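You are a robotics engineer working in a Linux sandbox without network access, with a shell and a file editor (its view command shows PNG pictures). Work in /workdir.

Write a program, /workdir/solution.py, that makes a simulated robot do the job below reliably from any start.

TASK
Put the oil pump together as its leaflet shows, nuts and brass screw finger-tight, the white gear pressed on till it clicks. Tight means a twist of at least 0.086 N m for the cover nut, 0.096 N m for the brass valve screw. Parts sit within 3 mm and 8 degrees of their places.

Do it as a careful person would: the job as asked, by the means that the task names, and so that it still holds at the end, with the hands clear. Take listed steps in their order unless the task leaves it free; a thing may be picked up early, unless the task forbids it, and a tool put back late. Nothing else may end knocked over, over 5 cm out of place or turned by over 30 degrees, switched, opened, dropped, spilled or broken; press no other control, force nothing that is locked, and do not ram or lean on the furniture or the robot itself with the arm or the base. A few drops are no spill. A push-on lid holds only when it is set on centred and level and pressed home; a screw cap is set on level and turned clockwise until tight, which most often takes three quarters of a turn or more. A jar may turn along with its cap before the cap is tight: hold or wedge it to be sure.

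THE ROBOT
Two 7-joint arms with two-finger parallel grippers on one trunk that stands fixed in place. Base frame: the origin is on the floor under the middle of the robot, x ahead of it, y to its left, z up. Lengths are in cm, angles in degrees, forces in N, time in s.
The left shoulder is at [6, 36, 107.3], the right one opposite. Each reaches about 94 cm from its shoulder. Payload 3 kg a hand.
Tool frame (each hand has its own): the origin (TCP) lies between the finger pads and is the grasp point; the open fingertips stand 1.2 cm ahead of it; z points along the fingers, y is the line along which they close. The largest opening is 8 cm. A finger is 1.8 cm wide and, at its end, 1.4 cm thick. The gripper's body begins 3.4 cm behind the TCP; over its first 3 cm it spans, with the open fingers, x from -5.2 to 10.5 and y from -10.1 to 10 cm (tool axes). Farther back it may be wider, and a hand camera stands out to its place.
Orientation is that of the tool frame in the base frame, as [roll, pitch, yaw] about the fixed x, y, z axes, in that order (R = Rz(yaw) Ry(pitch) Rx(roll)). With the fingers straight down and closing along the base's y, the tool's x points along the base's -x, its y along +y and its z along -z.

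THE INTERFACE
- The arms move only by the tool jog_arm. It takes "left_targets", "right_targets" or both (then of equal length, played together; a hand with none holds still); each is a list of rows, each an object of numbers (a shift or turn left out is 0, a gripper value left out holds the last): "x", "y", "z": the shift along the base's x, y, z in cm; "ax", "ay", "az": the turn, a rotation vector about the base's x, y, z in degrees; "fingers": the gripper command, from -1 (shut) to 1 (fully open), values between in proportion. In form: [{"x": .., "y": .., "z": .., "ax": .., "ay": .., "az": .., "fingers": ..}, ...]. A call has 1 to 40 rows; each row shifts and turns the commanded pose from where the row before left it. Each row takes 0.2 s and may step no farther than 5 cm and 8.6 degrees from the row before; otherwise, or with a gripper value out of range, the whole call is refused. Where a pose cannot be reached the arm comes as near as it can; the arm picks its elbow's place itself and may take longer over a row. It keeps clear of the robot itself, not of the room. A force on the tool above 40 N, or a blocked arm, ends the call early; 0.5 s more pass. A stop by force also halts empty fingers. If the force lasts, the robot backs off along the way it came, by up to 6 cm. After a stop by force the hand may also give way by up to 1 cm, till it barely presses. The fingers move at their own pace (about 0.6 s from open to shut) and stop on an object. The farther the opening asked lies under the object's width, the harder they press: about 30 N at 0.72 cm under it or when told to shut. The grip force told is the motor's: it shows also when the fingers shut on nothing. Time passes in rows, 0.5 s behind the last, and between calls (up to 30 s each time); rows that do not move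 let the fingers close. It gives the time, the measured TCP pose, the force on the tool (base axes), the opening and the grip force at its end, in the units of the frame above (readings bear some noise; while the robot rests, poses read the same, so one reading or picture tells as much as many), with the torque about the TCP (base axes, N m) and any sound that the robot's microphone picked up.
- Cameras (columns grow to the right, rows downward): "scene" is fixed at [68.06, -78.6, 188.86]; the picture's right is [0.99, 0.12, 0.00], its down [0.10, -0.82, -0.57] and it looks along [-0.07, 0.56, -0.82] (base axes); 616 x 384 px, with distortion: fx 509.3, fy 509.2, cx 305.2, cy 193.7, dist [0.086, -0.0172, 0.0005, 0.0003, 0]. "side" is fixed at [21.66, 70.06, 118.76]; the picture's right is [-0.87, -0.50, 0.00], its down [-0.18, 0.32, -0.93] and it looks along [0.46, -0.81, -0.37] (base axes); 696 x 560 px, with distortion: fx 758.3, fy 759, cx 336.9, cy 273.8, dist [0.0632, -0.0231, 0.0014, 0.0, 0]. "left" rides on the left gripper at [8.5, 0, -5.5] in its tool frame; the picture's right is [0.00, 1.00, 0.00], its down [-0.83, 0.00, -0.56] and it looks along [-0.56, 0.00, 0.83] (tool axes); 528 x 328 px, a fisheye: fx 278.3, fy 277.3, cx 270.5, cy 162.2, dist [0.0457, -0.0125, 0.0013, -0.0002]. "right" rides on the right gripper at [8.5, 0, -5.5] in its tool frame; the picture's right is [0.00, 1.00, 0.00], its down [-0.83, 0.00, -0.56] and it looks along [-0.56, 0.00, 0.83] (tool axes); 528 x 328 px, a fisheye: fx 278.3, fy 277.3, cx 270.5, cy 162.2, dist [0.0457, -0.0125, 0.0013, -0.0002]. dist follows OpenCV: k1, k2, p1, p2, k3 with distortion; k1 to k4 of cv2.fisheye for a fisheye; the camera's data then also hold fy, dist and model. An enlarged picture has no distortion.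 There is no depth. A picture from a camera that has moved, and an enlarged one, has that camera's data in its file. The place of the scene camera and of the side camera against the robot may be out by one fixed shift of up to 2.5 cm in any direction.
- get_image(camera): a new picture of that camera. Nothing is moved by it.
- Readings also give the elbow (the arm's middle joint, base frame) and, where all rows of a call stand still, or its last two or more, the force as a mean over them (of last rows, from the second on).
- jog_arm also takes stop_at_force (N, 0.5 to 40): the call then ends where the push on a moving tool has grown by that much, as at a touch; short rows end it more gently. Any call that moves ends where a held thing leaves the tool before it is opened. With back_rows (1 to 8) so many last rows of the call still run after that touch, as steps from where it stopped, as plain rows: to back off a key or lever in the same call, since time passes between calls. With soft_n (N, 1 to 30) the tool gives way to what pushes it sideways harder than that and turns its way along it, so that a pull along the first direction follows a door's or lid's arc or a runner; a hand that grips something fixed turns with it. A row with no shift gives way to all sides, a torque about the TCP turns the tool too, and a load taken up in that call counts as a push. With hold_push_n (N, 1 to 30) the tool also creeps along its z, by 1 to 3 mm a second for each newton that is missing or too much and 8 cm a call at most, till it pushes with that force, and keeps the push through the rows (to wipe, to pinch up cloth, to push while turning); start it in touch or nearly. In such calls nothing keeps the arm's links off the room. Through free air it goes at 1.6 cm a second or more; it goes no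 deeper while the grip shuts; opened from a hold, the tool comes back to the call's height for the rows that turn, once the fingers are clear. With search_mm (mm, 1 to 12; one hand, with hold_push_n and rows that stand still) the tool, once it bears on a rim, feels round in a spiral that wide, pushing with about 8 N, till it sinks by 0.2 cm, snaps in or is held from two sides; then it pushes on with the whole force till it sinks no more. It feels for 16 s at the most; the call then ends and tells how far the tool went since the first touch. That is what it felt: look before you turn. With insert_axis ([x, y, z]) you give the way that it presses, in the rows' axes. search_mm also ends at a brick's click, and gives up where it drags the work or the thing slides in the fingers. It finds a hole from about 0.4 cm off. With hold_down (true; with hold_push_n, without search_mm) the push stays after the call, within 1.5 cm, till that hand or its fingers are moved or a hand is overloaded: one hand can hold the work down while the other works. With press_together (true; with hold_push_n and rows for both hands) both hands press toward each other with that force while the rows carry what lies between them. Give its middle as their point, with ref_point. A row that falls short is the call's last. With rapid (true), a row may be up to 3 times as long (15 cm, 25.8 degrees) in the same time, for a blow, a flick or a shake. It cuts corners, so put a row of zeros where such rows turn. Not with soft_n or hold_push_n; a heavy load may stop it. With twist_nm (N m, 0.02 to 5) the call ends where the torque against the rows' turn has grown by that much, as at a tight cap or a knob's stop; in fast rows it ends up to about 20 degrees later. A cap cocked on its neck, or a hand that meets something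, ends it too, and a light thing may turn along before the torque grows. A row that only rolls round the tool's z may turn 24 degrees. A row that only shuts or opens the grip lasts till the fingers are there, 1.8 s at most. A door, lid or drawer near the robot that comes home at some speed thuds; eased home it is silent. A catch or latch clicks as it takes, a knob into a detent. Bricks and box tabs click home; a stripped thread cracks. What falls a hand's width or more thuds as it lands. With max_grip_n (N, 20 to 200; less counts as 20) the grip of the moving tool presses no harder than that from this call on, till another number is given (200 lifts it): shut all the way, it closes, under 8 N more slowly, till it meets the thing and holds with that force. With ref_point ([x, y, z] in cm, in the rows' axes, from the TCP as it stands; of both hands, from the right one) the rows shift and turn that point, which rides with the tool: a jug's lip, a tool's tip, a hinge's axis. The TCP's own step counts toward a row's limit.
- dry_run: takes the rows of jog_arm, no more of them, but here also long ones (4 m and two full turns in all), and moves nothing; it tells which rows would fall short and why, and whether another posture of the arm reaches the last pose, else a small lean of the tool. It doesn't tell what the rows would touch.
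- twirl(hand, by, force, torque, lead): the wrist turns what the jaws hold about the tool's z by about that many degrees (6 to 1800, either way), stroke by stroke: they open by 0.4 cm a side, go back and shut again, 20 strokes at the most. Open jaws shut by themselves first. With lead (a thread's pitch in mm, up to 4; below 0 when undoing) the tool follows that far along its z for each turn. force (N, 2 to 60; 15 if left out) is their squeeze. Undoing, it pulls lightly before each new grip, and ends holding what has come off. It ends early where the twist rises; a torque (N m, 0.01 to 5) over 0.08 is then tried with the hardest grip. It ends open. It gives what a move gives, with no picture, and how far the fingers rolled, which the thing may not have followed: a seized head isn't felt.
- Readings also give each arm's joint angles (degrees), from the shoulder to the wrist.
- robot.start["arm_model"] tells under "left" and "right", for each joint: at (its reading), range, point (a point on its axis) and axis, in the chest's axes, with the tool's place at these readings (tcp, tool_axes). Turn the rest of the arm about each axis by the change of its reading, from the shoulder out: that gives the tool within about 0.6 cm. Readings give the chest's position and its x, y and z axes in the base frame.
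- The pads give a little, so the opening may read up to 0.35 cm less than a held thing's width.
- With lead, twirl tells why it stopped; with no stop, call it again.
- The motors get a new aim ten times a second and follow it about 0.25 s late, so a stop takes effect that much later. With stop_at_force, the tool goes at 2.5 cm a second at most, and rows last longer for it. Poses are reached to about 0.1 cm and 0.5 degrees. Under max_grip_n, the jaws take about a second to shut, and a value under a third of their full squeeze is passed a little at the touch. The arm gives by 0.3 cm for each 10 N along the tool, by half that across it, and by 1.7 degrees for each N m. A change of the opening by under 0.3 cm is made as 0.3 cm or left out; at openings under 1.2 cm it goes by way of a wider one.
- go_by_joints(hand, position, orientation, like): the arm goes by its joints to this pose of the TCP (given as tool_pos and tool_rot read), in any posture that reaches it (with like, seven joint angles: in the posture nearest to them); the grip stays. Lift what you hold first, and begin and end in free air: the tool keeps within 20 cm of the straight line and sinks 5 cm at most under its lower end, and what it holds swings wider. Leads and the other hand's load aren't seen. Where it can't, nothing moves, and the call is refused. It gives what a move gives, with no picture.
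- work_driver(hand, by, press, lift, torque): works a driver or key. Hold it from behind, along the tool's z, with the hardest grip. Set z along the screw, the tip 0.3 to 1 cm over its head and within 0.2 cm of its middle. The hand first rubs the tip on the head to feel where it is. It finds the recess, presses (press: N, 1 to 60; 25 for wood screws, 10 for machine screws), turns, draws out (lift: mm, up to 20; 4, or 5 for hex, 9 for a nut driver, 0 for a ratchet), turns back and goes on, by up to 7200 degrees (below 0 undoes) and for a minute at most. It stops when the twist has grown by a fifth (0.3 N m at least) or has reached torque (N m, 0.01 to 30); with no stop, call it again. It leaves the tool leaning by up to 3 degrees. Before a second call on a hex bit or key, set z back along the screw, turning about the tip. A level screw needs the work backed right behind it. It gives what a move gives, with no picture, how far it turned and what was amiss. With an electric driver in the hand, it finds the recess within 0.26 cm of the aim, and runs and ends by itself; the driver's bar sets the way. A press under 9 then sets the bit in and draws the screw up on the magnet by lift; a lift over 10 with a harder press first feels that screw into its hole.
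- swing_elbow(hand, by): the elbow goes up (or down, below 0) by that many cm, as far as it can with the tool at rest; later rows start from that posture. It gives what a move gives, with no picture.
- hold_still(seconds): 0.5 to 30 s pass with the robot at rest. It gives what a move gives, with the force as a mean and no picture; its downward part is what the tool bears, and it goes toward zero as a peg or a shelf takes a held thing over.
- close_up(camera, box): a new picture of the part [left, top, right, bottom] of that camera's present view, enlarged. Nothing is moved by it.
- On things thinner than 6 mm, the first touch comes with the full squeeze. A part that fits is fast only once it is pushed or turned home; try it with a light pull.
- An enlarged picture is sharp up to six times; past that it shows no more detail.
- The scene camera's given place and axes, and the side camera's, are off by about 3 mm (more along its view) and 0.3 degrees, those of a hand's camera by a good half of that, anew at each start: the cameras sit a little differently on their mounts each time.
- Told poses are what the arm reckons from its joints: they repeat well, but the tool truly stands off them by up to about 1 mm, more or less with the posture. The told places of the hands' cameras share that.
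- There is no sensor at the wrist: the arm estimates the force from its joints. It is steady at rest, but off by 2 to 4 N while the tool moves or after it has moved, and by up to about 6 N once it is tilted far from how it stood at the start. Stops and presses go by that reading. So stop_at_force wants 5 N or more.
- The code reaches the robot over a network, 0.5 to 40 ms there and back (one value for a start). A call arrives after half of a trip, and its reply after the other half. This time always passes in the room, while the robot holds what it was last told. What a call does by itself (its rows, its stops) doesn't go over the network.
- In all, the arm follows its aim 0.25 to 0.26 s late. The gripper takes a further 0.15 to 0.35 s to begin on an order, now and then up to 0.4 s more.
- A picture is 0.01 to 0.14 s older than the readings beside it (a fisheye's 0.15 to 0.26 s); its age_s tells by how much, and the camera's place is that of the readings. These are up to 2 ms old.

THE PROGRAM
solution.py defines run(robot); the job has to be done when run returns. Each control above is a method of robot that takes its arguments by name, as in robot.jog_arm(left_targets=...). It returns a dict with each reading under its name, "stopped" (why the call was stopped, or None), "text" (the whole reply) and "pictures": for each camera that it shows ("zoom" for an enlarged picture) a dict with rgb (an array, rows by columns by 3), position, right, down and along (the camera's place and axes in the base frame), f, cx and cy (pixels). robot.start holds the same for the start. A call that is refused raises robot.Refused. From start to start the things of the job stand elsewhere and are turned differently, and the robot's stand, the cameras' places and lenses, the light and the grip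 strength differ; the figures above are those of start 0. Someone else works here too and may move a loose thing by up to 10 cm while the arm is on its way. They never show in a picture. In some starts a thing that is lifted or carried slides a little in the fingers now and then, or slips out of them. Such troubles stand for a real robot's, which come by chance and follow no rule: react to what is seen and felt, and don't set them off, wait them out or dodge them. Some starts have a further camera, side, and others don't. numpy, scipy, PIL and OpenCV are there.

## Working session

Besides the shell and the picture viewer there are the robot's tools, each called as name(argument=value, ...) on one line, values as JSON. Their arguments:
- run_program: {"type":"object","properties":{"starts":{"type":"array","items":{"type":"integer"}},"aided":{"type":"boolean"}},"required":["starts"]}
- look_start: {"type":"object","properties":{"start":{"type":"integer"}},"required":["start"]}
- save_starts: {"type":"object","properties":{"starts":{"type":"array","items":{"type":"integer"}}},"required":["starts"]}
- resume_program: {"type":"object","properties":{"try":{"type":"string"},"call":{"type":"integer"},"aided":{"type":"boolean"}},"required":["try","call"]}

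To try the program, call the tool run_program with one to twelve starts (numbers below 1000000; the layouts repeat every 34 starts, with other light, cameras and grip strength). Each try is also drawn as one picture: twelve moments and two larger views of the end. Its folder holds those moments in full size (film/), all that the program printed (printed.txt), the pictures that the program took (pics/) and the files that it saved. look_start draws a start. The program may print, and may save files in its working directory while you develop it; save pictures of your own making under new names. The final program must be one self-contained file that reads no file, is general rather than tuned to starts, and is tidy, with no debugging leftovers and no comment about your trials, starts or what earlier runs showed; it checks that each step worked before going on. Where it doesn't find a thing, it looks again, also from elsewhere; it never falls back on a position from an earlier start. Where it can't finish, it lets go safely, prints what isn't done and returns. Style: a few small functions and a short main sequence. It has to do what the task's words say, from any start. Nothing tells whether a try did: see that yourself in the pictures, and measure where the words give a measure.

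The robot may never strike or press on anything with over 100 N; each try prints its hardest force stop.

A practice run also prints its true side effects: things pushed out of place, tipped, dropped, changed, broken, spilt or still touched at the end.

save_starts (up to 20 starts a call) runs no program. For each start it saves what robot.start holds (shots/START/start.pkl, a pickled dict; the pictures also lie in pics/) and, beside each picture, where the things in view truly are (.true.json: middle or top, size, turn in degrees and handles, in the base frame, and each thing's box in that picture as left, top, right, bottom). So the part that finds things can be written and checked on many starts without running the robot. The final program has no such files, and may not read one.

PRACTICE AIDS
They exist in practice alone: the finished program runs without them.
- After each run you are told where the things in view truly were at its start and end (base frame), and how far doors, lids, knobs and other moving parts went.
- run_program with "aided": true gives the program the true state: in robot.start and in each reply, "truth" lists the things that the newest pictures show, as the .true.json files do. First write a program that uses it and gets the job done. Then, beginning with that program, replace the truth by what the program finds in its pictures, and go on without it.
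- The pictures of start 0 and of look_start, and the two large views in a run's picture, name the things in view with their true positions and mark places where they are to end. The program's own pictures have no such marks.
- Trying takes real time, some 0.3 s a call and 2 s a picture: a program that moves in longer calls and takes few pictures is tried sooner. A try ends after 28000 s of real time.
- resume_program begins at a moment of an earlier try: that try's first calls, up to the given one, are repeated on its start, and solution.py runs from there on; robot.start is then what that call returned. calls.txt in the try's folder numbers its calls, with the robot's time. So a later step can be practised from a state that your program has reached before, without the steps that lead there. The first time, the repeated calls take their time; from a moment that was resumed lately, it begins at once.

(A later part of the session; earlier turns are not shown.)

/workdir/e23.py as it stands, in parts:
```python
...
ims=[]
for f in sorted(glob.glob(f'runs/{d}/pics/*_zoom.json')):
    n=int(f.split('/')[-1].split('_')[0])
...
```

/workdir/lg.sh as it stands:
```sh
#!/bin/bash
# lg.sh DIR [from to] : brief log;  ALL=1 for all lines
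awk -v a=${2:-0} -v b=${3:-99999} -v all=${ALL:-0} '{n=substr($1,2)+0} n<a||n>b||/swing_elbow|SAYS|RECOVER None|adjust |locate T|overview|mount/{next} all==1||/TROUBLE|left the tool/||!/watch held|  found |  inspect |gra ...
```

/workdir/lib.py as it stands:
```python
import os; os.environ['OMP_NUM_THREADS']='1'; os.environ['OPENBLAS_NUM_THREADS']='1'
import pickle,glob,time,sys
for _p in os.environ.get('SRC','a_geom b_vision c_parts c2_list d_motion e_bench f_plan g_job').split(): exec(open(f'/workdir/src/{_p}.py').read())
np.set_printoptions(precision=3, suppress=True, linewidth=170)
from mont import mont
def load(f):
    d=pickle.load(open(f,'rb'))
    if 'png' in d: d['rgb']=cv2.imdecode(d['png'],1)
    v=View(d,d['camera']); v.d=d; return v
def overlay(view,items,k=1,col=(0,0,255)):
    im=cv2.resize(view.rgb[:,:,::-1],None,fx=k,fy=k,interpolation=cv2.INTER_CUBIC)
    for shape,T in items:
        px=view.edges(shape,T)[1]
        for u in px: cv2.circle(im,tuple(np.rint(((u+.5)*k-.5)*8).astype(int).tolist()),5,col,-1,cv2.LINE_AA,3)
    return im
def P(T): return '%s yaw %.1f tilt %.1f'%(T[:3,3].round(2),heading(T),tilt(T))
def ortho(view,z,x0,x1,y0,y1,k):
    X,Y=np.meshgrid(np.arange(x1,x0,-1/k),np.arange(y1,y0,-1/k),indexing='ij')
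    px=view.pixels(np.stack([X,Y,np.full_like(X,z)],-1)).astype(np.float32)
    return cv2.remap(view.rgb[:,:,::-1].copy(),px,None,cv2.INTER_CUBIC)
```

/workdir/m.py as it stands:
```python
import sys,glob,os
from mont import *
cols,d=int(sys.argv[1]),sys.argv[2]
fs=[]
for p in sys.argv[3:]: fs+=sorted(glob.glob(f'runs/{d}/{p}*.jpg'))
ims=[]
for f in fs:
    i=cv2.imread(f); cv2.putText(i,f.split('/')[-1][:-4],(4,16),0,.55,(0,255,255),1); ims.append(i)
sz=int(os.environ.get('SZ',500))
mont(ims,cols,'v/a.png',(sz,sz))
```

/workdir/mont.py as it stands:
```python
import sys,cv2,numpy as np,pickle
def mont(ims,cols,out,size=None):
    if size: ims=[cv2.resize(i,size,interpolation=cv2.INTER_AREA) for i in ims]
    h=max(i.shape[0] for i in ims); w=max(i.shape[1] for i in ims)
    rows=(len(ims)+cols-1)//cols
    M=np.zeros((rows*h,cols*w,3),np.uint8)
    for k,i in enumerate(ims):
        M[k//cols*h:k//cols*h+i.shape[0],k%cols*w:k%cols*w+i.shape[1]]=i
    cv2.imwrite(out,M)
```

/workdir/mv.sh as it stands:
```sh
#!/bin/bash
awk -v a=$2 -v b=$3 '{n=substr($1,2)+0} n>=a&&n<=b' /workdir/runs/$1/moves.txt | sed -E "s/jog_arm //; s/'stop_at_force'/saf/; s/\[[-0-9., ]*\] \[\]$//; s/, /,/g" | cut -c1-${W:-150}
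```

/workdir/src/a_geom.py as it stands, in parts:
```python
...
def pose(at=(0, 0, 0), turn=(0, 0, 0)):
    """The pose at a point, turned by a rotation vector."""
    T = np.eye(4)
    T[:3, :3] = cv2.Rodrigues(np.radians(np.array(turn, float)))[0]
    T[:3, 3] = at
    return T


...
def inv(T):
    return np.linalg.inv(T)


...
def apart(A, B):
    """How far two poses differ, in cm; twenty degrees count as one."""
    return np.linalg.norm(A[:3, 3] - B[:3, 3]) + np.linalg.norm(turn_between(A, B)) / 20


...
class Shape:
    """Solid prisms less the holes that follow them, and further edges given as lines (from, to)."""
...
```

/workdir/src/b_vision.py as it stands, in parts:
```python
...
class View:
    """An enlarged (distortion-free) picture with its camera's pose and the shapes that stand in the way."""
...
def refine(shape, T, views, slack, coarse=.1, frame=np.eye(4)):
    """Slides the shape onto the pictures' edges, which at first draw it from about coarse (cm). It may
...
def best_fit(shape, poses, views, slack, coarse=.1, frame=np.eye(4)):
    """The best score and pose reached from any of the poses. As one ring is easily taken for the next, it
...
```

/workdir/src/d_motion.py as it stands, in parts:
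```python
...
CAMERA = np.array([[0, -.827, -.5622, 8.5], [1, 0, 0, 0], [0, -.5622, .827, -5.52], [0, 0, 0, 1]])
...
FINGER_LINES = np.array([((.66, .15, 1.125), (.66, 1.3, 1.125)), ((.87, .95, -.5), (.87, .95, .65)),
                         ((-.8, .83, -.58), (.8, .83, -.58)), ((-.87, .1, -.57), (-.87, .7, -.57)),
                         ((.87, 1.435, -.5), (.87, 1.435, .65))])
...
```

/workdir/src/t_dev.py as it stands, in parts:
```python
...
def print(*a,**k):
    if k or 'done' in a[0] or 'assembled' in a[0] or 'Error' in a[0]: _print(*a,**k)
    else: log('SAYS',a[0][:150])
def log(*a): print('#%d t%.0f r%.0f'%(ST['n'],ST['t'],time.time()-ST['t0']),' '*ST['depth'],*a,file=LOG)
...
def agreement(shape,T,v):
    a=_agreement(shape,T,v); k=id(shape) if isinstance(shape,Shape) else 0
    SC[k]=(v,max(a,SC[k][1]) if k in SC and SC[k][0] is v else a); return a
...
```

```bash
cd /workdir && ALL=1 W=200 ./lg.sh 031_start104 395 470 | head -70; ALL=1 W=200 ./lg.sh 031_start104 660 715
```

```text
#399 t651 grasped w 1.23 two-view [ 0.123 -0.002 -0.072] 0.64
#402 t657 watch held [0.014 0.051 0.009] [ 0.4 -0.3 -0.2] 0.51 body [80.67 4.63 75.3 ] h8.2 t0.1 [ 0.251 0.143 -0.132] 0.50
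#404 t660 watch held [ 0.001 -0.025 0. ] [ 0.4 0.1 -0.1] 0.59 body [80.74 4.72 75.16] h8.5 t0.3 [ 0.066 0.095 -0.141] 0.56
#406 t662 watch held [-0.004 0.001 -0.003] [ 0.2 -0.1 -0.1] 0.57 body [80.72 4.72 75.17] h8.7 t0.4 [-0.02 0. 0.011] 0.55
#409 t668 ! jog_arm [84.0, 4.82, 82.45] [-0.7, 0.4, 1.7] ['stopped in row 7 (right hand): ']
#410 t668 ! jog_arm [84.0, 4.82, 82.45] [-2.0, -0.5, 1.9] ['stopped in row 2 (right hand): ']
#410 t668 lower 1.00 short 0.30 foot [3.66 0.01 5.66] h70.2 t0.3 [-2.0, -0.5, 1.9]
#412 t673 strokes left [-0.04 0. 1.67] y0 l25 ((30), (-50))
#416 t689 TROUBLE in measure the pump body is not where it was
#427 t709 measure 5.64 h40 > 5.67 h41 True 0.66 body [-0.22 0.15 -0.07] 8.4
#427 t709 CONFIRM True [3.6 0. 5.67] h41.2 t0.0
#427 t709 ==== step 5 cover nut tries 1
#427 t709 strokes left [-0.04 0. 1.67] y0 l25 ((25), (-55))
#430 t714 measure 5.67 h41 > 5.66 h42 True 0.66 body [ 0.11 -0.25 -0.04] 8.3
#432 t716 measure 5.66 h42 > 5.66 h43 True 0.70 body [-0.02 -0.02 -0.01] 8.3
#444 t756 measure 5.56 h87 > 5.57 h90 True 0.54 body [ 0.06 -0.25 -0.02] 6.5
#458 t796 measure 5.47 h148 > 5.47 h148 False 0.40 body [-0.07 -0.17 -0.02] 3.8
#665 t1168 grasped w 1.1 two-view [-0.099 0.009 0.064] 0.73
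#667 t1171 watch held [-0.002 -0.207 -0.003] [-1. 0. 0.4] 0.69 body [80.8 2.31 75.29] h-15.3 t0.5 [0.098 0.403 0.006] 0.73
#669 t1174 watch held [0.003 0.002 0.001] [-0.3 0.2 0.1] 0.71 body [80.74 2.27 75.29] h-15.2 t0.4 [-0.059 -0.046 0.007] 0.70
#671 t1176 watch held [-0.012 -0.001 -0.01 ] [ 0. -0.9 0. ] 0.63 body [80.73 2.25 75.29] h-15.3 t0.2 [-0.007 -0.015 -0.008] 0.70
#674 t1182 ! jog_arm [79.53, -2.13, 83.26] [3.0, 3.6, 0.3] ['stopped in row 8 (left hand): ']
#675 t1184 lower 1.05 short 0.04 foot [ 0.04 -5.01 5.06] h-50.0 t0.1 [0.8, 2.3, -0.1]
#679 t1191 TROUBLE in peer the pump body is not where it was
#690 t1215 TROUBLE in peer the pump body is not where it was
#702 t1246 PEER relief plunger True floor 0.42 blue 0.94 [66. 63. 57.] [39. 38. 35.] [149. 146. 143.] [-0.1 -5.3 19.2]
#702 t1246 CONFIRM True [ 0. -5. 5.05] h-50.0 t0.0
#702 t1246 ==== step 7 relief plunger tries 2
#705 t1249 PEER relief plunger True floor 0.42 blue 0.92 [62. 60. 54.] [39.5 37. 35. ] [144. 141. 138.] [ 0. -5.2 19.3]
#705 t1249 CONFIRM True [ 0. -5. 5.05] h-50.0 t0.0
#705 t1249 ==== step 8 relief spring tries 0
#705 t1249 plan 8.4 left direct w1.2 [67.28 21.45 77.52] y1 l25 > [79.32 -2.97 80.76] y25 l25 margin 7
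#709 t1268 inspect relief spring [67.93 21.39 75.16] h0.9 t0.1 [ 0.162 -0.056 -0.036] True 0.36
#712 t1272 TROUBLE in grasp the relief spring is not between the fingers
```

```bash
cd /workdir && ALL=1 W=200 ./lg.sh 031_start104 470 560 | grep -v "watch held" | head -50; ls runs/031_start104 | grep -i "trouble.jpg"; SZ=450 python3 m.py 3 031_start104 0416 0458 0679 0702 0709 0712
```

```text
#471 t836 measure 5.36 h-149 > 5.36 h-147 True 0.58 body [ 0.11 -0.17 -0. ] 1.7
#483 t874 measure 5.25 h-87 > 5.26 h-85 True 0.56 body [-0.02 -0.33 -0.01] -0.2
#495 t912 measure 5.16 h-25 > 5.16 h-22 True 0.61 body [ 0.13 -0.26 0.13] -3.0
#509 t952 measure 5.06 h38 > 5.06 h38 True 0.54 body [-0.07 -0.23 0. ] -5.1
#519 t983 measure 4.98 h160 > 4.99 h161 True 0.57 body [-0.06 -0.18 -0.09] -7.1
#525 t991 free [3.6 0. 4.97] h102.1 t0.0 59 1.21 [0.05, 0.23, -0.12]
#527 t995 measure 4.97 h102 > 4.97 h102 False 0.42 body [ 0.07 -0.33 -0. ] -9.5
#532 t1002 free [3.6 0. 4.95] h44.5 t0.0 58 1.21 [-0.07, 0.13, 0.17]
#534 t1006 measure 4.95 h45 > 4.95 h48 True 0.55 body [-0.01 -0.27 -0.02] -11.9
#537 t1010 TIGHT [3.6 0. 4.95] h48.3 t0.0 61 1.32 [-0.14, 0.33, -0.08]
#539 t1013 measure 4.95 h48 > 4.95 h45 True 0.52 body [ 0.04 -0.2 0.08] -13.5
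#542 t1017 TIGHT [3.6 0. 4.95] h45.3 t0.0 57 1.32 [0.28, 0.14, 0.11]
#544 t1020 measure 4.95 h45 > 4.94 h44 True 0.58 body [ 0.09 0.05 -0.08] -15.4
#544 t1020 ==== step 6 drive gear tries 0
#544 t1020 plan 5.7 left direct w5.0 [68.52 -3.94 76.75] y3 l15 > [80.34 1.95 82.85] y-5 l15 margin 7
#547 t1025 inspect drive gear [68.46 -4.21 75.39] h12.6 t0.1 [-0.357 -0.282 0.171] True 0.14
#552 t1033 grasped w 4.71 two-view [-0.008 -0.008 0.007] 0.70
#554 t1036 TROUBLE in watch the drive gear has slipped
#554 t1036 RECOVER drive gear 4.71
#558 t1046 ! jog_arm [68.07, -4.27, 76.99] [0.9, 3.6, 2.6] ['stopped in row 15 (left hand): ']
#559 t1047 lower 1.50 short 0.03 foot [-10.14 -9.24 0.24] h27.7 t0.1 [0.9, 3.6, 2.6]
#560 t1049 set down [68.45 -4.22 75.4 ] h12.7 t0.2
0078_17_trouble.jpg
0416_81_trouble.jpg
0554_100_trouble.jpg
0679_122_trouble.jpg
0690_125_trouble.jpg
0712_131_trouble.jpg
0796_145_trouble.jpg
0807_148_trouble.jpg
0818_151_trouble.jpg
0829_154_trouble.jpg
0840_157_trouble.jpg
```

View /workdir/v/a.png

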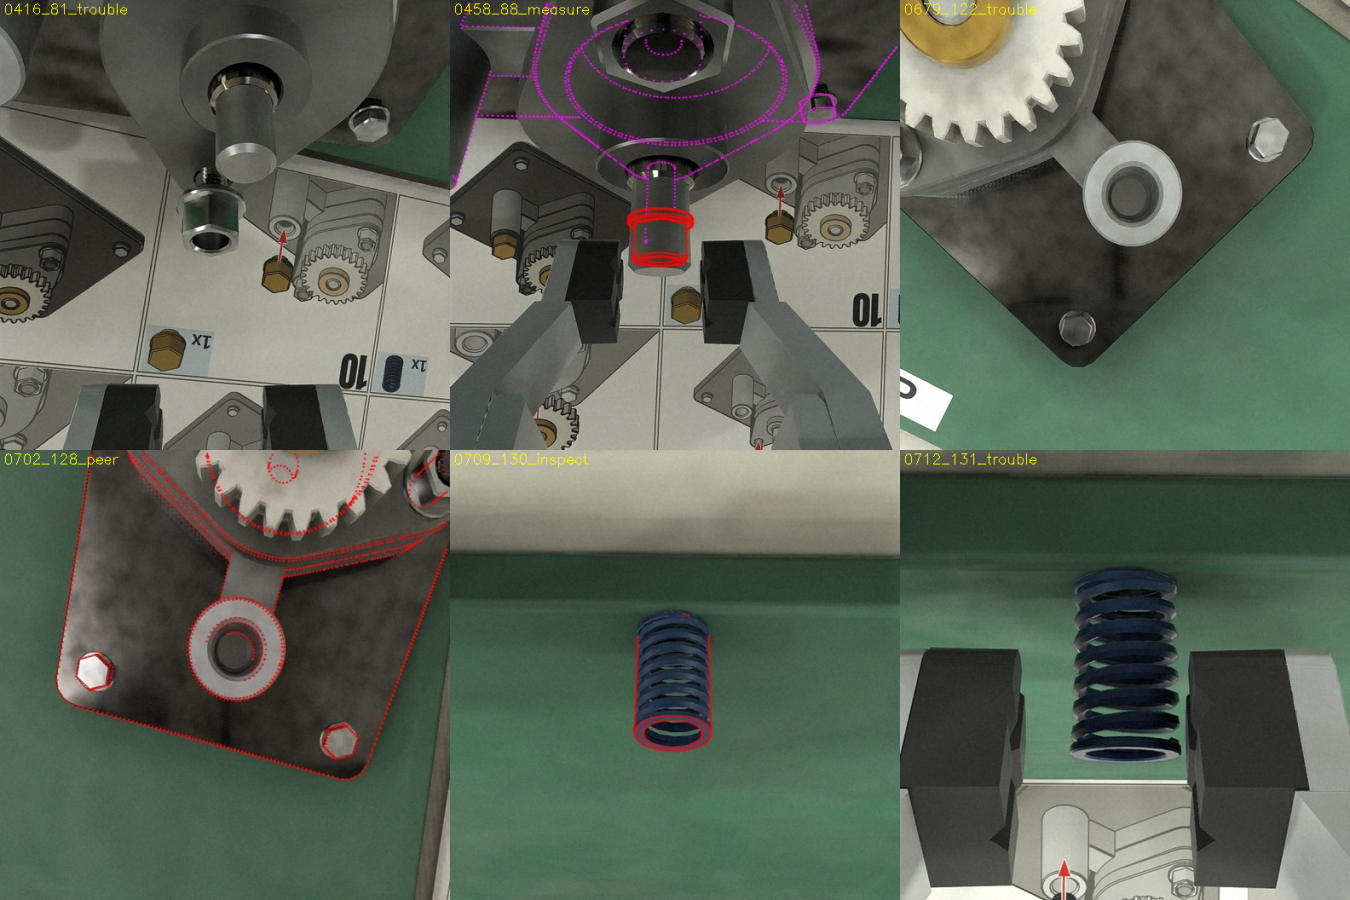

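```bash
cd /workdir && for d in runs/031_* runs/028_*; do echo -n "$(basename $d) "; grep -h " mount" $d/log.txt | sed -E 's/.*mount//' | tr '\n' ' '; echo; done; ALL=1 W=200 ./lg.sh 031_start104 0 330 | grep "watch\|grasped\|inspect\|lower\|strokes\|TIGHT\|plan" | head -60; ls runs/031_start104/pics | head
```

```text
031_start100  left [ 0.358  0.078 -0.367] [0.022 0.022 0.01 ]  right [-0.125  0.026  0.373] [ 0.121 -0.03  -0.013] 
031_start101  left [ 0.291  0.141 -0.368] [-0.06   0.016 -0.075]  right [0.059 0.009 0.022] [-0.054 -0.019 -0.043] 
031_start102  left [0.071 0.016 0.054] [0.066 0.006 0.04 ]  right [-0.212 -0.024  0.18 ] [-0.077 -0.015 -0.118] 
031_start103  left [ 0.092 -0.028 -0.23 ] [ 0.031 -0.038  0.124]  right [-0.026 -0.133 -0.043] [-0.193 -0.013  0.009] 
031_start104  left [ 0.168 -0.098  0.2  ] [ 0.03  -0.013 -0.023]  right [-0.049 -0.009 -0.244] [-0.162  0.015 -0.038] 
031_start49  left [-0.155 -0.128  0.272] [-0.    -0.065  0.029]  right [-0.114 -0.029  0.21 ] [-0.138 -0.003  0.042] 
031_start58  left [-0.109  0.089  0.177] [ 0.229 -0.044 -0.16 ]  right [ 0.03   0.118 -0.076] [-0.032 -0.072 -0.22 ] 
031_start65  left [ 0.143 -0.198 -0.292] [ 0.162 -0.001  0.033]  right [-0.029  0.098 -0.014] [ 0.002 -0.029 -0.208] 
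028_start35  left [-0.034  0.11  -0.021] [ 0.053 -0.015  0.085]  right [ 0.061  0.035 -0.199] [ 0.015 -0.123 -0.072] 
028_start36  left [-0.008 -0.087 -0.233] [0.071 0.007 0.04 ]  right [ 0.099 -0.174 -0.13 ] [-0.034 -0.046 -0.086] 
028_start49  left [-0.155 -0.128  0.272] [-0.002 -0.061  0.026]  right [-0.114 -0.029  0.21 ] [-0.139 -0.004  0.04 ] 
028_start52  left [-0.08   0.021  0.08 ] [ 0.136  0.018 -0.017]  right [ 0.144 -0.059 -0.291] [-0.062  0.033 -0.022] 
028_start53  left [-0.088 -0.162 -0.247] [-0.09   0.007  0.127]  right [ 0.236  0.083 -0.254] [-0.101  0.03  -0.115] 
028_start58  left [-0.109  0.089  0.177] [ 0.228 -0.042 -0.162]  right [ 0.03   0.118 -0.076] [-0.033 -0.072 -0.219] 
028_start64  left [ 0.201 -0.045 -0.364] [-0.037 -0.016  0.123]  right [-0.189  0.074  0.371] [-0.031 -0.031 -0.087] 
028_start65  left [ 0.143 -0.198 -0.292] [ 0.165 -0.001  0.04 ]  right [-0.03   0.098 -0.014] [-0.004 -0.021 -0.231] 
#75 t60 plan 5.4 left direct w4.2 [75.1 19.13 77.17] y30 l10 > [80.28 5.94 79.87] y-28 l10 margin 7
#78 t95 TROUBLE in inspect the outer rotor is not where it was
#157 t147 plan 7.7 left direct w4.2 [81.28 25.25 77.2 ] y-61 l10 > [80.28 6. 79.84] y-46 l10 margin 7
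#160 t182 inspect outer rotor [81.25 25.48 75.38] h38.8 t0.4 [-0.134 0.399 0.075] True 0.67
#165 t190 grasped w 4.09 two-view [-0.025 0.015 0.02 ] 0.77
#168 t194 watch held [-0.001 -0.217 0.006] [0. 0.1 0. ] 0.61 body [80.27 5.94 75.39] h0.0 t0.1 [-0.175 0.324 0.052] 0.72
#170 t196 watch held [-0.006 0. 0.001] [ 0. -0. 0.] 0.62 body [80.29 5.89 75.4 ] h0.1 t0.2 [ 0.016 -0.046 0.009] 0.72
#172 t198 watch held [-0.004 0.001 0.005] [0. 0. 0.1] 0.63 body [80.25 5.9 75.39] h0.0 t0.1 [-0.034 0.003 -0.009] 0.70
#177 t206 lower 0.70 short 0.01 foot [-0.04 0.26 3.58] h53.7 t0.3 [2.2, 0.9, 2.7]
#179 t208 plan 5.5 left direct w2.3 [69.27 9.63 77.04] y26 l5 > [80.2 5.98 79.83] y-45 l5 margin 7
#182 t213 inspect inner rotor [69.18 9.31 75.35] h71.2 t0.4 [-0.18 -0.368 0.156] True 0.18
#188 t221 grasped w 2.13 two-view [-0.062 -0.048 0.078] 0.78
#190 t224 watch held [-0.056 -0.232 -0.031] [-0.4 0.2 -0. ] 0.65 body [80.29 5.83 75.48] h0.2 t0.4 [ 0.019 -0.085 0.101] 0.72
#192 t226 watch held [-0.003 0. 0.003] [-0. -0. -0.] 0.67 body [80.28 5.9 75.4 ] h-0.0 t0.2 [-0.01 0.074 -0.078] 0.69
#194 t228 watch held [-0.004 -0.001 0.003] [-0. 0.1 -0.1] 0.66 body [80.28 5.89 75.44] h0.1 t0.2 [-0.003 -0.013 0.036] 0.69
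#196 t232 lower 0.70 short -0.09 foot [-0.02 0.04 3.54] h0.3 t0.1 [1.6, -0.9, 1.5]
#198 t234 plan 4.6 left direct w1.0 [81.56 31.23 81.59] y1 l10 > [80.06 5.89 82.96] y-0 l10 margin 7
#201 t239 inspect shaft [81.73 31.27 75.24] h-0.1 t0.6 [ 0.008 -0.026 -0.003] True 0.50
#207 t248 grasped w 0.88 two-view [-0.055 -0.035 0.066] 0.64
#209 t251 watch held [-0.063 -0.031 -0.044] [-1.6 -1.9 0.1] 0.54 body [80.33 5.59 75.36] h0.1 t0.5 [ 0.064 -0.315 -0.058] 0.73
#211 t253 watch held [0.006 0.009 0.004] [-0.1 0.1 -0.1] 0.52 body [80.36 5.58 75.36] h0.0 t0.3 [ 0.028 -0.011 0.006] 0.72
#213 t255 watch held [0.106 0.005 0.068] [-0.1 2.3 -0. ] 0.47 body [80.34 5.57 75.37] h0.1 t0.2 [-0.018 -0.004 0.002] 0.73
#216 t265 lower 3.37 short 0.28 foot [0.06 0.04 1.11] h0.0 t0.6 [-0.3, 0.4, 6.1]
#218 t268 plan 8.2 right direct w2.4 [ 75.15 -14.9 77.48] y-23 l20 > [79.96 5.39 81.71] y30 l20 margin 7
#222 t283 inspect cover [ 75.48 -15.01 75.24] h127.3 t0.4 [-0.027 0.045 0.086] True 0.71
#228 t292 grasped w 2.31 two-view [ 0.066 -0.017 -0.047] 0.70
#230 t295 watch held [-0.016 -0.034 -0.01 ] [ 0.1 -0. -0.1] 0.66 body [80.68 5.82 75.18] h-0.1 t0.2 [ 0.354 0.218 -0.183] 0.65
#232 t298 watch held [-0.002 -0.003 0.001] [0.1 0. 0.1] 0.67 body [80.68 5.83 75.16] h-0.1 t0.1 [-0.002 0.009 -0.021] 0.67
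#234 t300 watch held [ 0.003 -0.001 0.003] [0. 0. 0.] 0.64 body [80.68 5.85 75.13] h-0.1 t0.0 [-0.005 0.027 -0.033] 0.69
#237 t309 lower 2.63 short 0.34 foot [0.09 0.03 4.08] h-179.9 t0.2 [1.9, 1.5, 0.5]
#239 t311 plan 9.2 right direct w1.3 [ 78.44 -23.89 76.82] y-6 l15 > [76.82 5.71 81.72] y30 l15 margin 7
#243 t318 inspect cover nut [ 78.71 -23.87 75.2 ] h22.9 t0.1 [-0.028 0.055 0.011] True 0.71
#248 t326 grasped w 1.23 two-view [-0.025 -0.008 0.021] 0.76
#250 t330 watch held [0.002 0.014 0.002] [ 0.1 0.2 -0.1] 0.67 body [80.71 5.84 75.17] h-0.2 t0.1 [ 0.016 -0.018 -0.01 ] 0.66
#252 t332 watch held [0.005 0.003 0.003] [-0.1 0.4 0.1] 0.64 body [80.69 5.84 75.17] h-0.1 t0.1 [-0.014 0.009 -0.006] 0.70
#254 t334 watch held [-0.002 -0.002 -0. ] [ 0.1 0.1 -0. ] 0.61 body [80.73 5.84 75.2 ] h-0.2 t0.1 [ 0.036 -0.007 0.033] 0.69
#257 t340 lower 1.00 short 0.33 foot [-3.67 -0.01 5.64] h59.8 t0.2 [3.1, 1.2, 0.7]
#259 t343 strokes left [-0. 0. 1.5] y0 l0 ((40), (-40))
000_left.json
000_left.png
000_right.json
000_right.png
000_scene.json
000_scene.png
000_side.json
000_side.png
002_left.json
002_left.png
```

```bash
cd /workdir && ls runs/031_start104/pics | head -30; head -16 runs/031_start104/calls.txt | cut -c1-200; head -12 runs/031_start104/moves.txt | cut -c1-200; cat runs/031_start104/pics/*7_zoom.json | head -c 900; cat e20.py | head -30
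```

```text
000_left.json
000_left.png
000_right.json
000_right.png
000_scene.json
000_scene.png
000_side.json
000_side.png
002_left.json
002_left.png
004_right.json
004_right.png
007_zoom.json
007_zoom.png
008_zoom.json
008_zoom.png
012_zoom.json
012_zoom.png
013_zoom.json
013_zoom.png
016_zoom.json
016_zoom.png
022_zoom.json
022_zoom.png
023_zoom.json
023_zoom.png
029_zoom.json
029_zoom.png
030_zoom.json
030_zoom.png
1 1.0 s hold_still
2 1.1 s get_image
3 2.1 s hold_still
4 2.1 s get_image
5 2.8 s jog_arm
6 4.9 s jog_arm
7 4.9 s close_up
8 5.0 s close_up
9 5.8 s jog_arm
10 8.1 s jog_arm
11 8.1 s close_up
12 8.1 s close_up
13 13.1 s jog_arm
14 13.1 s close_up
15 19.0 s jog_arm
16 19.7 s jog_arm
#1 t1.0 hold_still r 0 {'seconds': 0.5} [52.5, -17.01, 105.93] [-180.0, 0.0, -180.0] F [0.3, -0.2, 0.3] T [0.02, 0.03, 0.0] w 8.01 [17.3, -6.9, 4.8, 128.4, 0.7, 58.5, 21.7] []
#3 t2.1 hold_still r 0 {'seconds': 0.5} [52.5, -17.01, 105.93] [-180.0, 0.0, -180.0] F [0.3, -0.1, 0.4] T [0.01, 0.04, -0.01] w 8.01 [17.3, -6.9, 4.8, 128.4, 0.7, 58.5, 21.7] []
#5 t2.8 jog_arm l 1 {} [55.23, 26.23, 103.58] [180.0, 0.0, -180.0] F [0.0, 0.0, 0.0] T [0.01, 0.0, 0.01] w 8.01 [7.0, -5.5, 4.2, 130.4, 0.5, 55.0, 10.9] []
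#6 t4.9 jog_arm l 8 {} [42.02, 45.01, 105.03] [180.0, 0.0, -180.0] F [1.6, 0.6, 1.4] T [0.04, 0.1, -0.15] w 8.01 [-4.0, -30.5, -9.6, 151.6, -5.7, 58.7, -9.3] []
#9 t5.8 jog_arm r 1 {} [52.5, -17.02, 105.93] [-180.0, 0.0, -180.0] F [1.3, 3.0, 0.1] T [-0.29, 0.06, -0.05] w 8.01 [17.2, -6.9, 4.8, 128.4, 0.7, 58.5, 21.7] []
#10 t8.1 jog_arm r 9 {} [41.97, -45.01, 105.04] [-180.0, 0.0, -180.0] F [1.0, 0.7, 1.1] T [-0.09, 0.19, 0.05] w 8.01 [1.2, -31.1, -14.6, 151.5, -8.8, 59.1, -6.9] []
#13 t13.1 jog_arm r 22 {} [49.21, -5.99, 108.61] [179.9, 8.0, -179.9] F [1.8, 0.4, 0.5] T [0.06, 0.26, -0.18] w 8.01 [17.7, -8.1, 17.8, 126.9, -2.6, 54.2, 36.7] []
#15 t19.0 jog_arm r 22 {} [41.97, -45.04, 105.04] [-179.9, 0.2, 179.9] F [2.4, 1.5, 0.9] T [-0.1, 0.44, -0.2] w 8.01 [1.2, -31.4, -14.6, 151.7, -8.9, 58.8, -6.7] []
#16 t19.7 jog_arm l 1 {} [42.01, 45.0, 105.02] [180.0, 0.0, -180.0] F [-0.5, -1.2, 0.8] T [0.05, -0.1, -0.07] w 8.01 [-4.0, -30.5, -9.6, 151.6, -5.7, 58.7, -9.3] []
#17 t26.1 jog_arm l 29 {} [74.46, 5.08, 93.95] [179.8, -5.0, 179.8] F [2.0, 1.5, 1.5] T [-0.23, 0.26, -0.06] w 8.01 [19.6, 49.3, 7.0, 62.4, -3.6, 73.2, 25.4] []
#20 t32.7 jog_arm l 29 {} [42.03, 44.98, 105.01] [-179.6, -0.2, -179.8] F [3.2, 0.4, 2.2] T [0.17, 0.07, 0.03] w 8.01 [-4.6, -30.3, -9.1, 151.4, -5.0, 58.9, -9.7] []
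#21 t33.5 jog_arm r 1 {} [41.97, -45.01, 105.03] [-179.9, 0.2, 179.9] F [1.6, 0.1, 0.3] T [-0.05, 0.24, -0.17] w 8.01 [1.2, -31.4, -14.6, 151.8, -8.9, 58.8, -6.7] []
{"position": [33.52, 45.03, 110.54], "right": [-0.0015, 1.0, 0.0001], "down": [0.8267, 0.0013, 0.5627], "along": [0.5627, 0.0009, -0.8267], "f": 936.4, "cx": 767.7, "cy": -142.1, "age_s": 0.232}{"position": [66.07, -4.94, 100.23], "right": [0.001, 1.0, -0.0047], "down": [0.8721, 0.0014, 0.4893], "along": [0.4893, -0.0046, -0.8721], "f": 969.2, "cx": 138.0, "cy": 761.9, "age_s": 0.189}{"position": [66.24, -24.99, 100.25], "right": [-0.0002, 1.0, 0.0049], "down": [0.8727, -0.0022, 0.4883], "along": [0.4883, 0.0044, -0.8727], "f": 1335.8, "cx": -93.7, "cy": -15.4, "age_s": 0.184}{"position": [66.21, 15.1, 100.19], "right": [-0.004, 1.0, 0.0053], "down": [0.871, 0.0009, 0.4914], "along": [0.4913, 0.0066, -0.8709], "f": 1286.9, "cx": -169.8, "cy": -7.2, "age_s": 0.223}{"position": [66.25, 35.06, 100.21], "right": [0.0027, 1.0, -0.002], "down": [0.8708, -0.0014, 0.4915], "along": [0.4915, -0.0from lib import *
import json
def pic(d,n):
    j=json.load(open(f'runs/{d}/pics/{n:03d}_zoom.json')); rgb=cv2.imread(f'runs/{d}/pics/{n:03d}_zoom.png')[:,:,::-1].copy()
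    C=np.eye(4); C[:3,:3]=np.array([j['right'],j['down'],j['along']]).T; C[:3,3]=j['position']
    v=View(dict(rgb=rgb,f=j['f'],cx=j['cx'],cy=j['cy']),C); v.covers=[(jaws(8),C@inv(CAMERA))]; return v
if __name__=='__main__':
    b=Bench(); b.mat=pose((67.66,-14.95,75.2)); b.body=pose((70.7,-14.2,75.2)); b.easel=pose((78.67,-16.45,74.02))
    ims=[]
    for n,y in ((36,-10),(47,10)):
        v=pic('023_start5',n); v.covers+=b.things(); mid=carry(b.mat,(2,y,0))
        sp=b.spots(v,mid,mid[1]+np.array((-12,12))); print(np.round(sp,1))
        im=overlay(v,[]); c=v.corners(.35*v.scale(mid)); 
        for s in sp: cv2.circle(im,tuple(v.pixels(s).astype(int).tolist()),6,(0,0,255),2)
        ims+=[im,cv2.applyColorMap(np.uint8((c*300).clip(0,255)),cv2.COLORMAP_JET)]
    mont(ims,4,'v/a.png',(480,480))
    for n in (49,54):
      v=pic('023_start5',n); v.covers+=b.things()
      print(b.match(b.parts[9],v,np.array((62,-9.8,75.25)),False)[0])
```

```bash
cd /workdir && cat lib.py; cat > e39.py <<'E'
from lib import *
import json,glob,sys,re,os
def calviews(d,side):
    ns=sorted(glob.glob(f'runs/{d}/pics/*_zoom.json'))[:4]
    ns=ns[:2] if side=='left' else ns[2:]
    l=[x for x in open(f'runs/{d}/moves.txt') if ' jog_arm %s '%side[0] in x][1]
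    at,rot=[eval(x) for x in re.findall(r'\[[-0-9., ]*\]',l)[:2]]; w=float(l.split(' w ')[1].split()[0])
    T=pose(at,Rotation.from_euler('xyz',rot,True).as_rotvec(True))
    vs=[]
    for f in ns:
        j=json.load(open(f)); rgb=cv2.imread(f.replace('.json','.png'))[:,:,::-1].copy()
        vs.append(View(dict(rgb=rgb,f=j['f'],cx=j['cx'],cy=j['cy']),T@CAMERA))
    return T,w,vs
if __name__=='__main__':
    ims=[]
    for d,side in (('031_start104','left'),('031_start104','right'),('031_start103','left')):
        T,w,vs=calviews(d,side)
        lines = [(line + (0, w / 2, 0)) * (1, s, 1) for line in FINGER_LINES for s in (1, -1)]
        S=Shape(lines=lines, spacing=.03)
        for dy in (0,-.2,.2):
            seen=refine(S,T@pose((0,dy,0)),vs,(.25,.25,.25,.2,.2,.2),.2 if dy==0 else .1,T)
            print(d,side,dy,(inv(seen)@T)[:3,3].round(3),[round(agreement(S,seen,v),2) for v in vs])
            if dy==0: ims+=[overlay(v,[(S,seen)]) for v in vs]
    mont(ims,2,'v/a.png',(600,440))
E
python3 e39.py
```

```text
import os; os.environ['OMP_NUM_THREADS']='1'; os.environ['OPENBLAS_NUM_THREADS']='1'
import pickle,glob,time,sys
for _p in os.environ.get('SRC','a_geom b_vision c_parts c2_list d_motion e_bench f_plan g_job').split(): exec(open(f'/workdir/src/{_p}.py').read())
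np.set_printoptions(precision=3, suppress=True, linewidth=170)
from mont import mont
def load(f):
    d=pickle.load(open(f,'rb'))
    if 'png' in d: d['rgb']=cv2.imdecode(d['png'],1)
    v=View(d,d['camera']); v.d=d; return v
def overlay(view,items,k=1,col=(0,0,255)):
    im=cv2.resize(view.rgb[:,:,::-1],None,fx=k,fy=k,interpolation=cv2.INTER_CUBIC)
    for shape,T in items:
        px=view.edges(shape,T)[1]
        for u in px: cv2.circle(im,tuple(np.rint(((u+.5)*k-.5)*8).astype(int).tolist()),5,col,-1,cv2.LINE_AA,3)
    return im
def P(T): return '%s yaw %.1f tilt %.1f'%(T[:3,3].round(2),heading(T),tilt(T))
def ortho(view,z,x0,x1,y0,y1,k):
    X,Y=np.meshgrid(np.arange(x1,x0,-1/k),np.arange(y1,y0,-1/k),indexing='ij')
    px=view.pixels(np.stack([X,Y,np.full_like(X,z)],-1)).astype(np.float32)
    return cv2.remap(view.rgb[:,:,::-1].copy(),px,None,cv2.INTER_CUBIC)
031_start104 left 0 [ 0.168 -0.098  0.2  ] [np.float64(0.32), np.float64(0.41)]
031_start104 left -0.2 [-0.17   0.15   0.017] [np.float64(0.39), np.float64(0.33)]
031_start104 left 0.2 [ 0.188 -0.082  0.191] [np.float64(0.31), np.float64(0.45)]
031_start104 right 0 [-0.049 -0.009 -0.244] [np.float64(0.75), np.float64(0.86)]
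031_start104 right -0.2 [-0.049 -0.009 -0.244] [np.float64(0.75), np.float64(0.86)]
031_start104 right 0.2 [-0.049 -0.009 -0.244] [np.float64(0.75), np.float64(0.86)]
031_start103 left 0 [ 0.092 -0.028 -0.23 ] [np.float64(0.82), np.float64(0.68)]
031_start103 left -0.2 [-0.239  0.219  0.048] [np.float64(0.33), np.float64(0.4)]
031_start103 left 0.2 [ 0.092 -0.028 -0.23 ] [np.float64(0.82), np.float64(0.68)]
```

View /workdir/v/a.png

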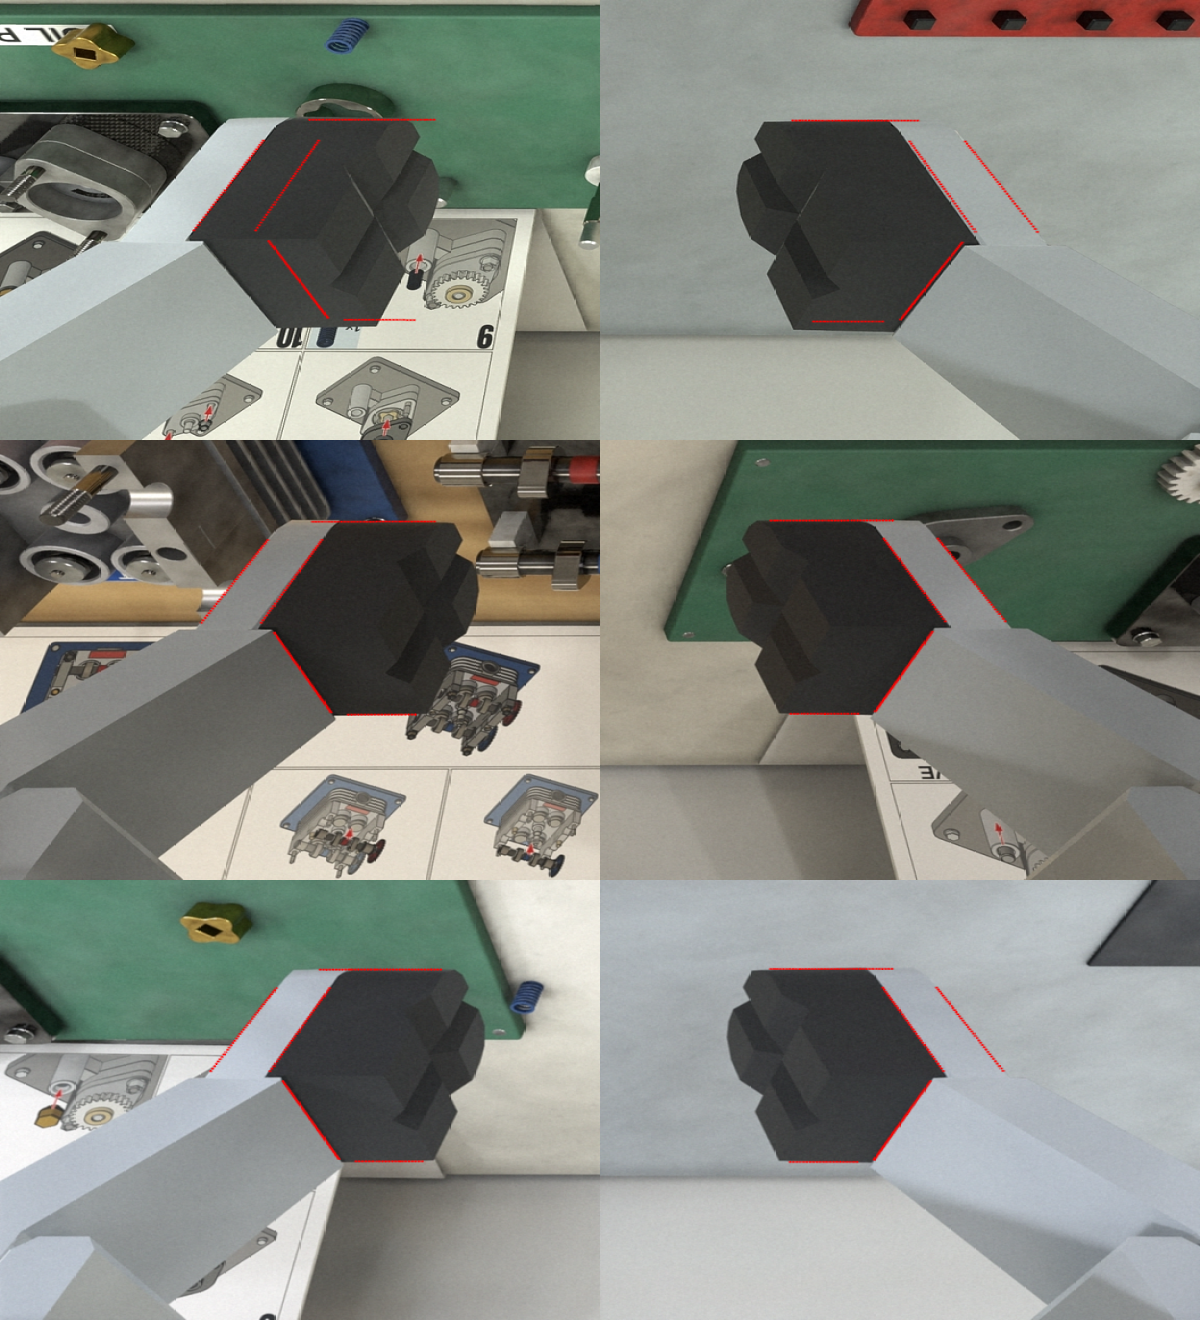

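```bash
cd /workdir && cat > e40.py <<'E'
from e39 import *
seen_starts=set()
for d in sorted(os.listdir('runs'))[::-1]:
    s=d.split('start')[1]
    if s in seen_starts or not os.path.exists(f'runs/{d}/moves.txt') or d[:3] in('029','030') or d<'020': continue
    if 'mount' not in open(f'runs/{d}/log.txt').read(): continue
    seen_starts.add(s); out=d
    for side in('left','right'):
        T,w,vs=calviews(d,side)
        lines = [(line + (0, w / 2, 0)) * (1, s, 1) for line in FINGER_LINES for s in (1, -1)]
        S=Shape(lines=lines, spacing=.03)
        old=refine(S,T,vs,(.25,.25,.25,.2,.2,.2),.2,T)
        t=time.time()
        sc,new=best_fit(S,[T@pose(p) for p in product((0,-.3,.3),repeat=3)],vs,(.25,.25,.25,.2,.2,.2),.15,T)
        out+=' | %s %.2f %.2f d%.2f %.1fs'%((inv(new)@T)[:3,3].round(2),np.mean([agreement(S,old,v) for v in vs]),sc,apart(old,new),time.time()-t)
    print(out)
E
python3 e40.py
```

```text
031_start65 | [ 0.14 -0.2  -0.29] 0.79 0.79 d0.00 0.5s | [-0.03  0.1  -0.01] 0.78 0.78 d0.00 0.4s
031_start58 | [-0.11  0.09  0.18] 0.79 0.79 d0.00 0.5s | [ 0.03  0.12 -0.08] 0.79 0.79 d0.00 0.5s
031_start49 | [-0.16 -0.13  0.27] 0.79 0.79 d0.00 0.5s | [-0.11 -0.03  0.21] 0.80 0.80 d0.00 0.4s
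031_start104 | [-0.17  0.15  0.46] 0.37 0.76 d0.51 0.4s | [-0.05 -0.01 -0.24] 0.81 0.81 d0.00 0.4s
031_start103 | [ 0.09 -0.03 -0.23] 0.75 0.75 d0.00 0.5s | [-0.03 -0.13 -0.04] 0.79 0.79 d0.00 0.6s
031_start102 | [0.07 0.02 0.05] 0.78 0.78 d0.00 0.6s | [-0.21 -0.02  0.18] 0.76 0.76 d0.00 0.6s
031_start101 | [ 0.29  0.14 -0.37] 0.76 0.76 d0.00 0.6s | [0.06 0.01 0.02] 0.81 0.81 d0.00 0.6s
031_start100 | [ 0.36  0.08 -0.37] 0.81 0.81 d0.00 0.4s | [-0.12  0.03  0.37] 0.81 0.81 d0.00 0.4s
028_start64 | [ 0.2  -0.04 -0.36] 0.78 0.78 d0.00 0.4s | [-0.19  0.07  0.37] 0.80 0.80 d0.00 0.4s
028_start53 | [-0.09 -0.16 -0.25] 0.74 0.74 d0.00 0.4s | [ 0.24  0.08 -0.25] 0.79 0.79 d0.00 0.4s
028_start52 | [-0.08  0.02  0.08] 0.82 0.82 d0.00 0.5s | [ 0.14 -0.06 -0.29] 0.80 0.80 d0.00 0.4s
028_start36 | [-0.01 -0.09 -0.23] 0.79 0.79 d0.00 0.4s | [ 0.1  -0.17 -0.13] 0.83 0.83 d0.00 0.4s
028_start35 | [-0.03  0.11 -0.02] 0.80 0.80 d0.00 0.4s | [ 0.06  0.03 -0.2 ] 0.80 0.80 d0.00 0.4s
027_start31 | [ 0.15 -0.02  0.08] 0.78 0.78 d0.00 0.4s | [ 0.11  0.06 -0.04] 0.79 0.79 d0.00 0.4s
027_start30 | [ 0.24  0.19 -0.01] 0.79 0.79 d0.00 0.4s | [ 0.02  0.2  -0.14] 0.81 0.81 d0.00 0.4s
027_start29 | [-0.1   0.02  0.23] 0.78 0.78 d0.00 0.4s | [ 0.   -0.04 -0.  ] 0.79 0.79 d0.00 0.4s
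027_start24 | [ 0.15 -0.02 -0.09] 0.79 0.79 d0.00 0.4s | [ 0.15 -0.07 -0.16] 0.81 0.81 d0.00 0.4s
027_start23 | [-0.2   0.02  0.3 ] 0.80 0.80 d0.00 0.4s | [-0.11 -0.11 -0.2 ] 0.82 0.83 d0.00 0.4s
027_start18 | [-0.07  0.06  0.08] 0.81 0.80 d0.00 0.4s | [0.01 0.08 0.08] 0.77 0.77 d0.00 0.4s
025_start7 | [0.03 0.17 0.01] 0.83 0.83 d0.00 0.4s | [ 0.01 -0.08 -0.18] 0.81 0.81 d0.00 0.4s
025_start32 | [ 0.01  0.08 -0.01] 0.83 0.84 d0.00 0.4s | [ 0.21 -0.07 -0.25] 0.83 0.83 d0.00 0.4s
025_start0 | [ 0.02  0.16 -0.19] 0.83 0.83 d0.00 0.4s | [-0.04 -0.18 -0.08] 0.81 0.81 d0.00 0.4s
024_start5 | [-0.02 -0.01  0.1 ] 0.78 0.78 d0.00 0.4s | [ 0.01 -0.09 -0.03] 0.79 0.79 d0.00 0.4s
024_start14 | [-0.1  -0.12 -0.22] 0.81 0.82 d0.00 0.4s | [ 0.22 -0.17 -0.14] 0.82 0.82 d0.00 0.4s
023_start4 | [-0.09  0.03 -0.12] 0.77 0.77 d0.00 0.4s | [ 0.14 -0.03 -0.15] 0.83 0.83 d0.00 0.4s
```

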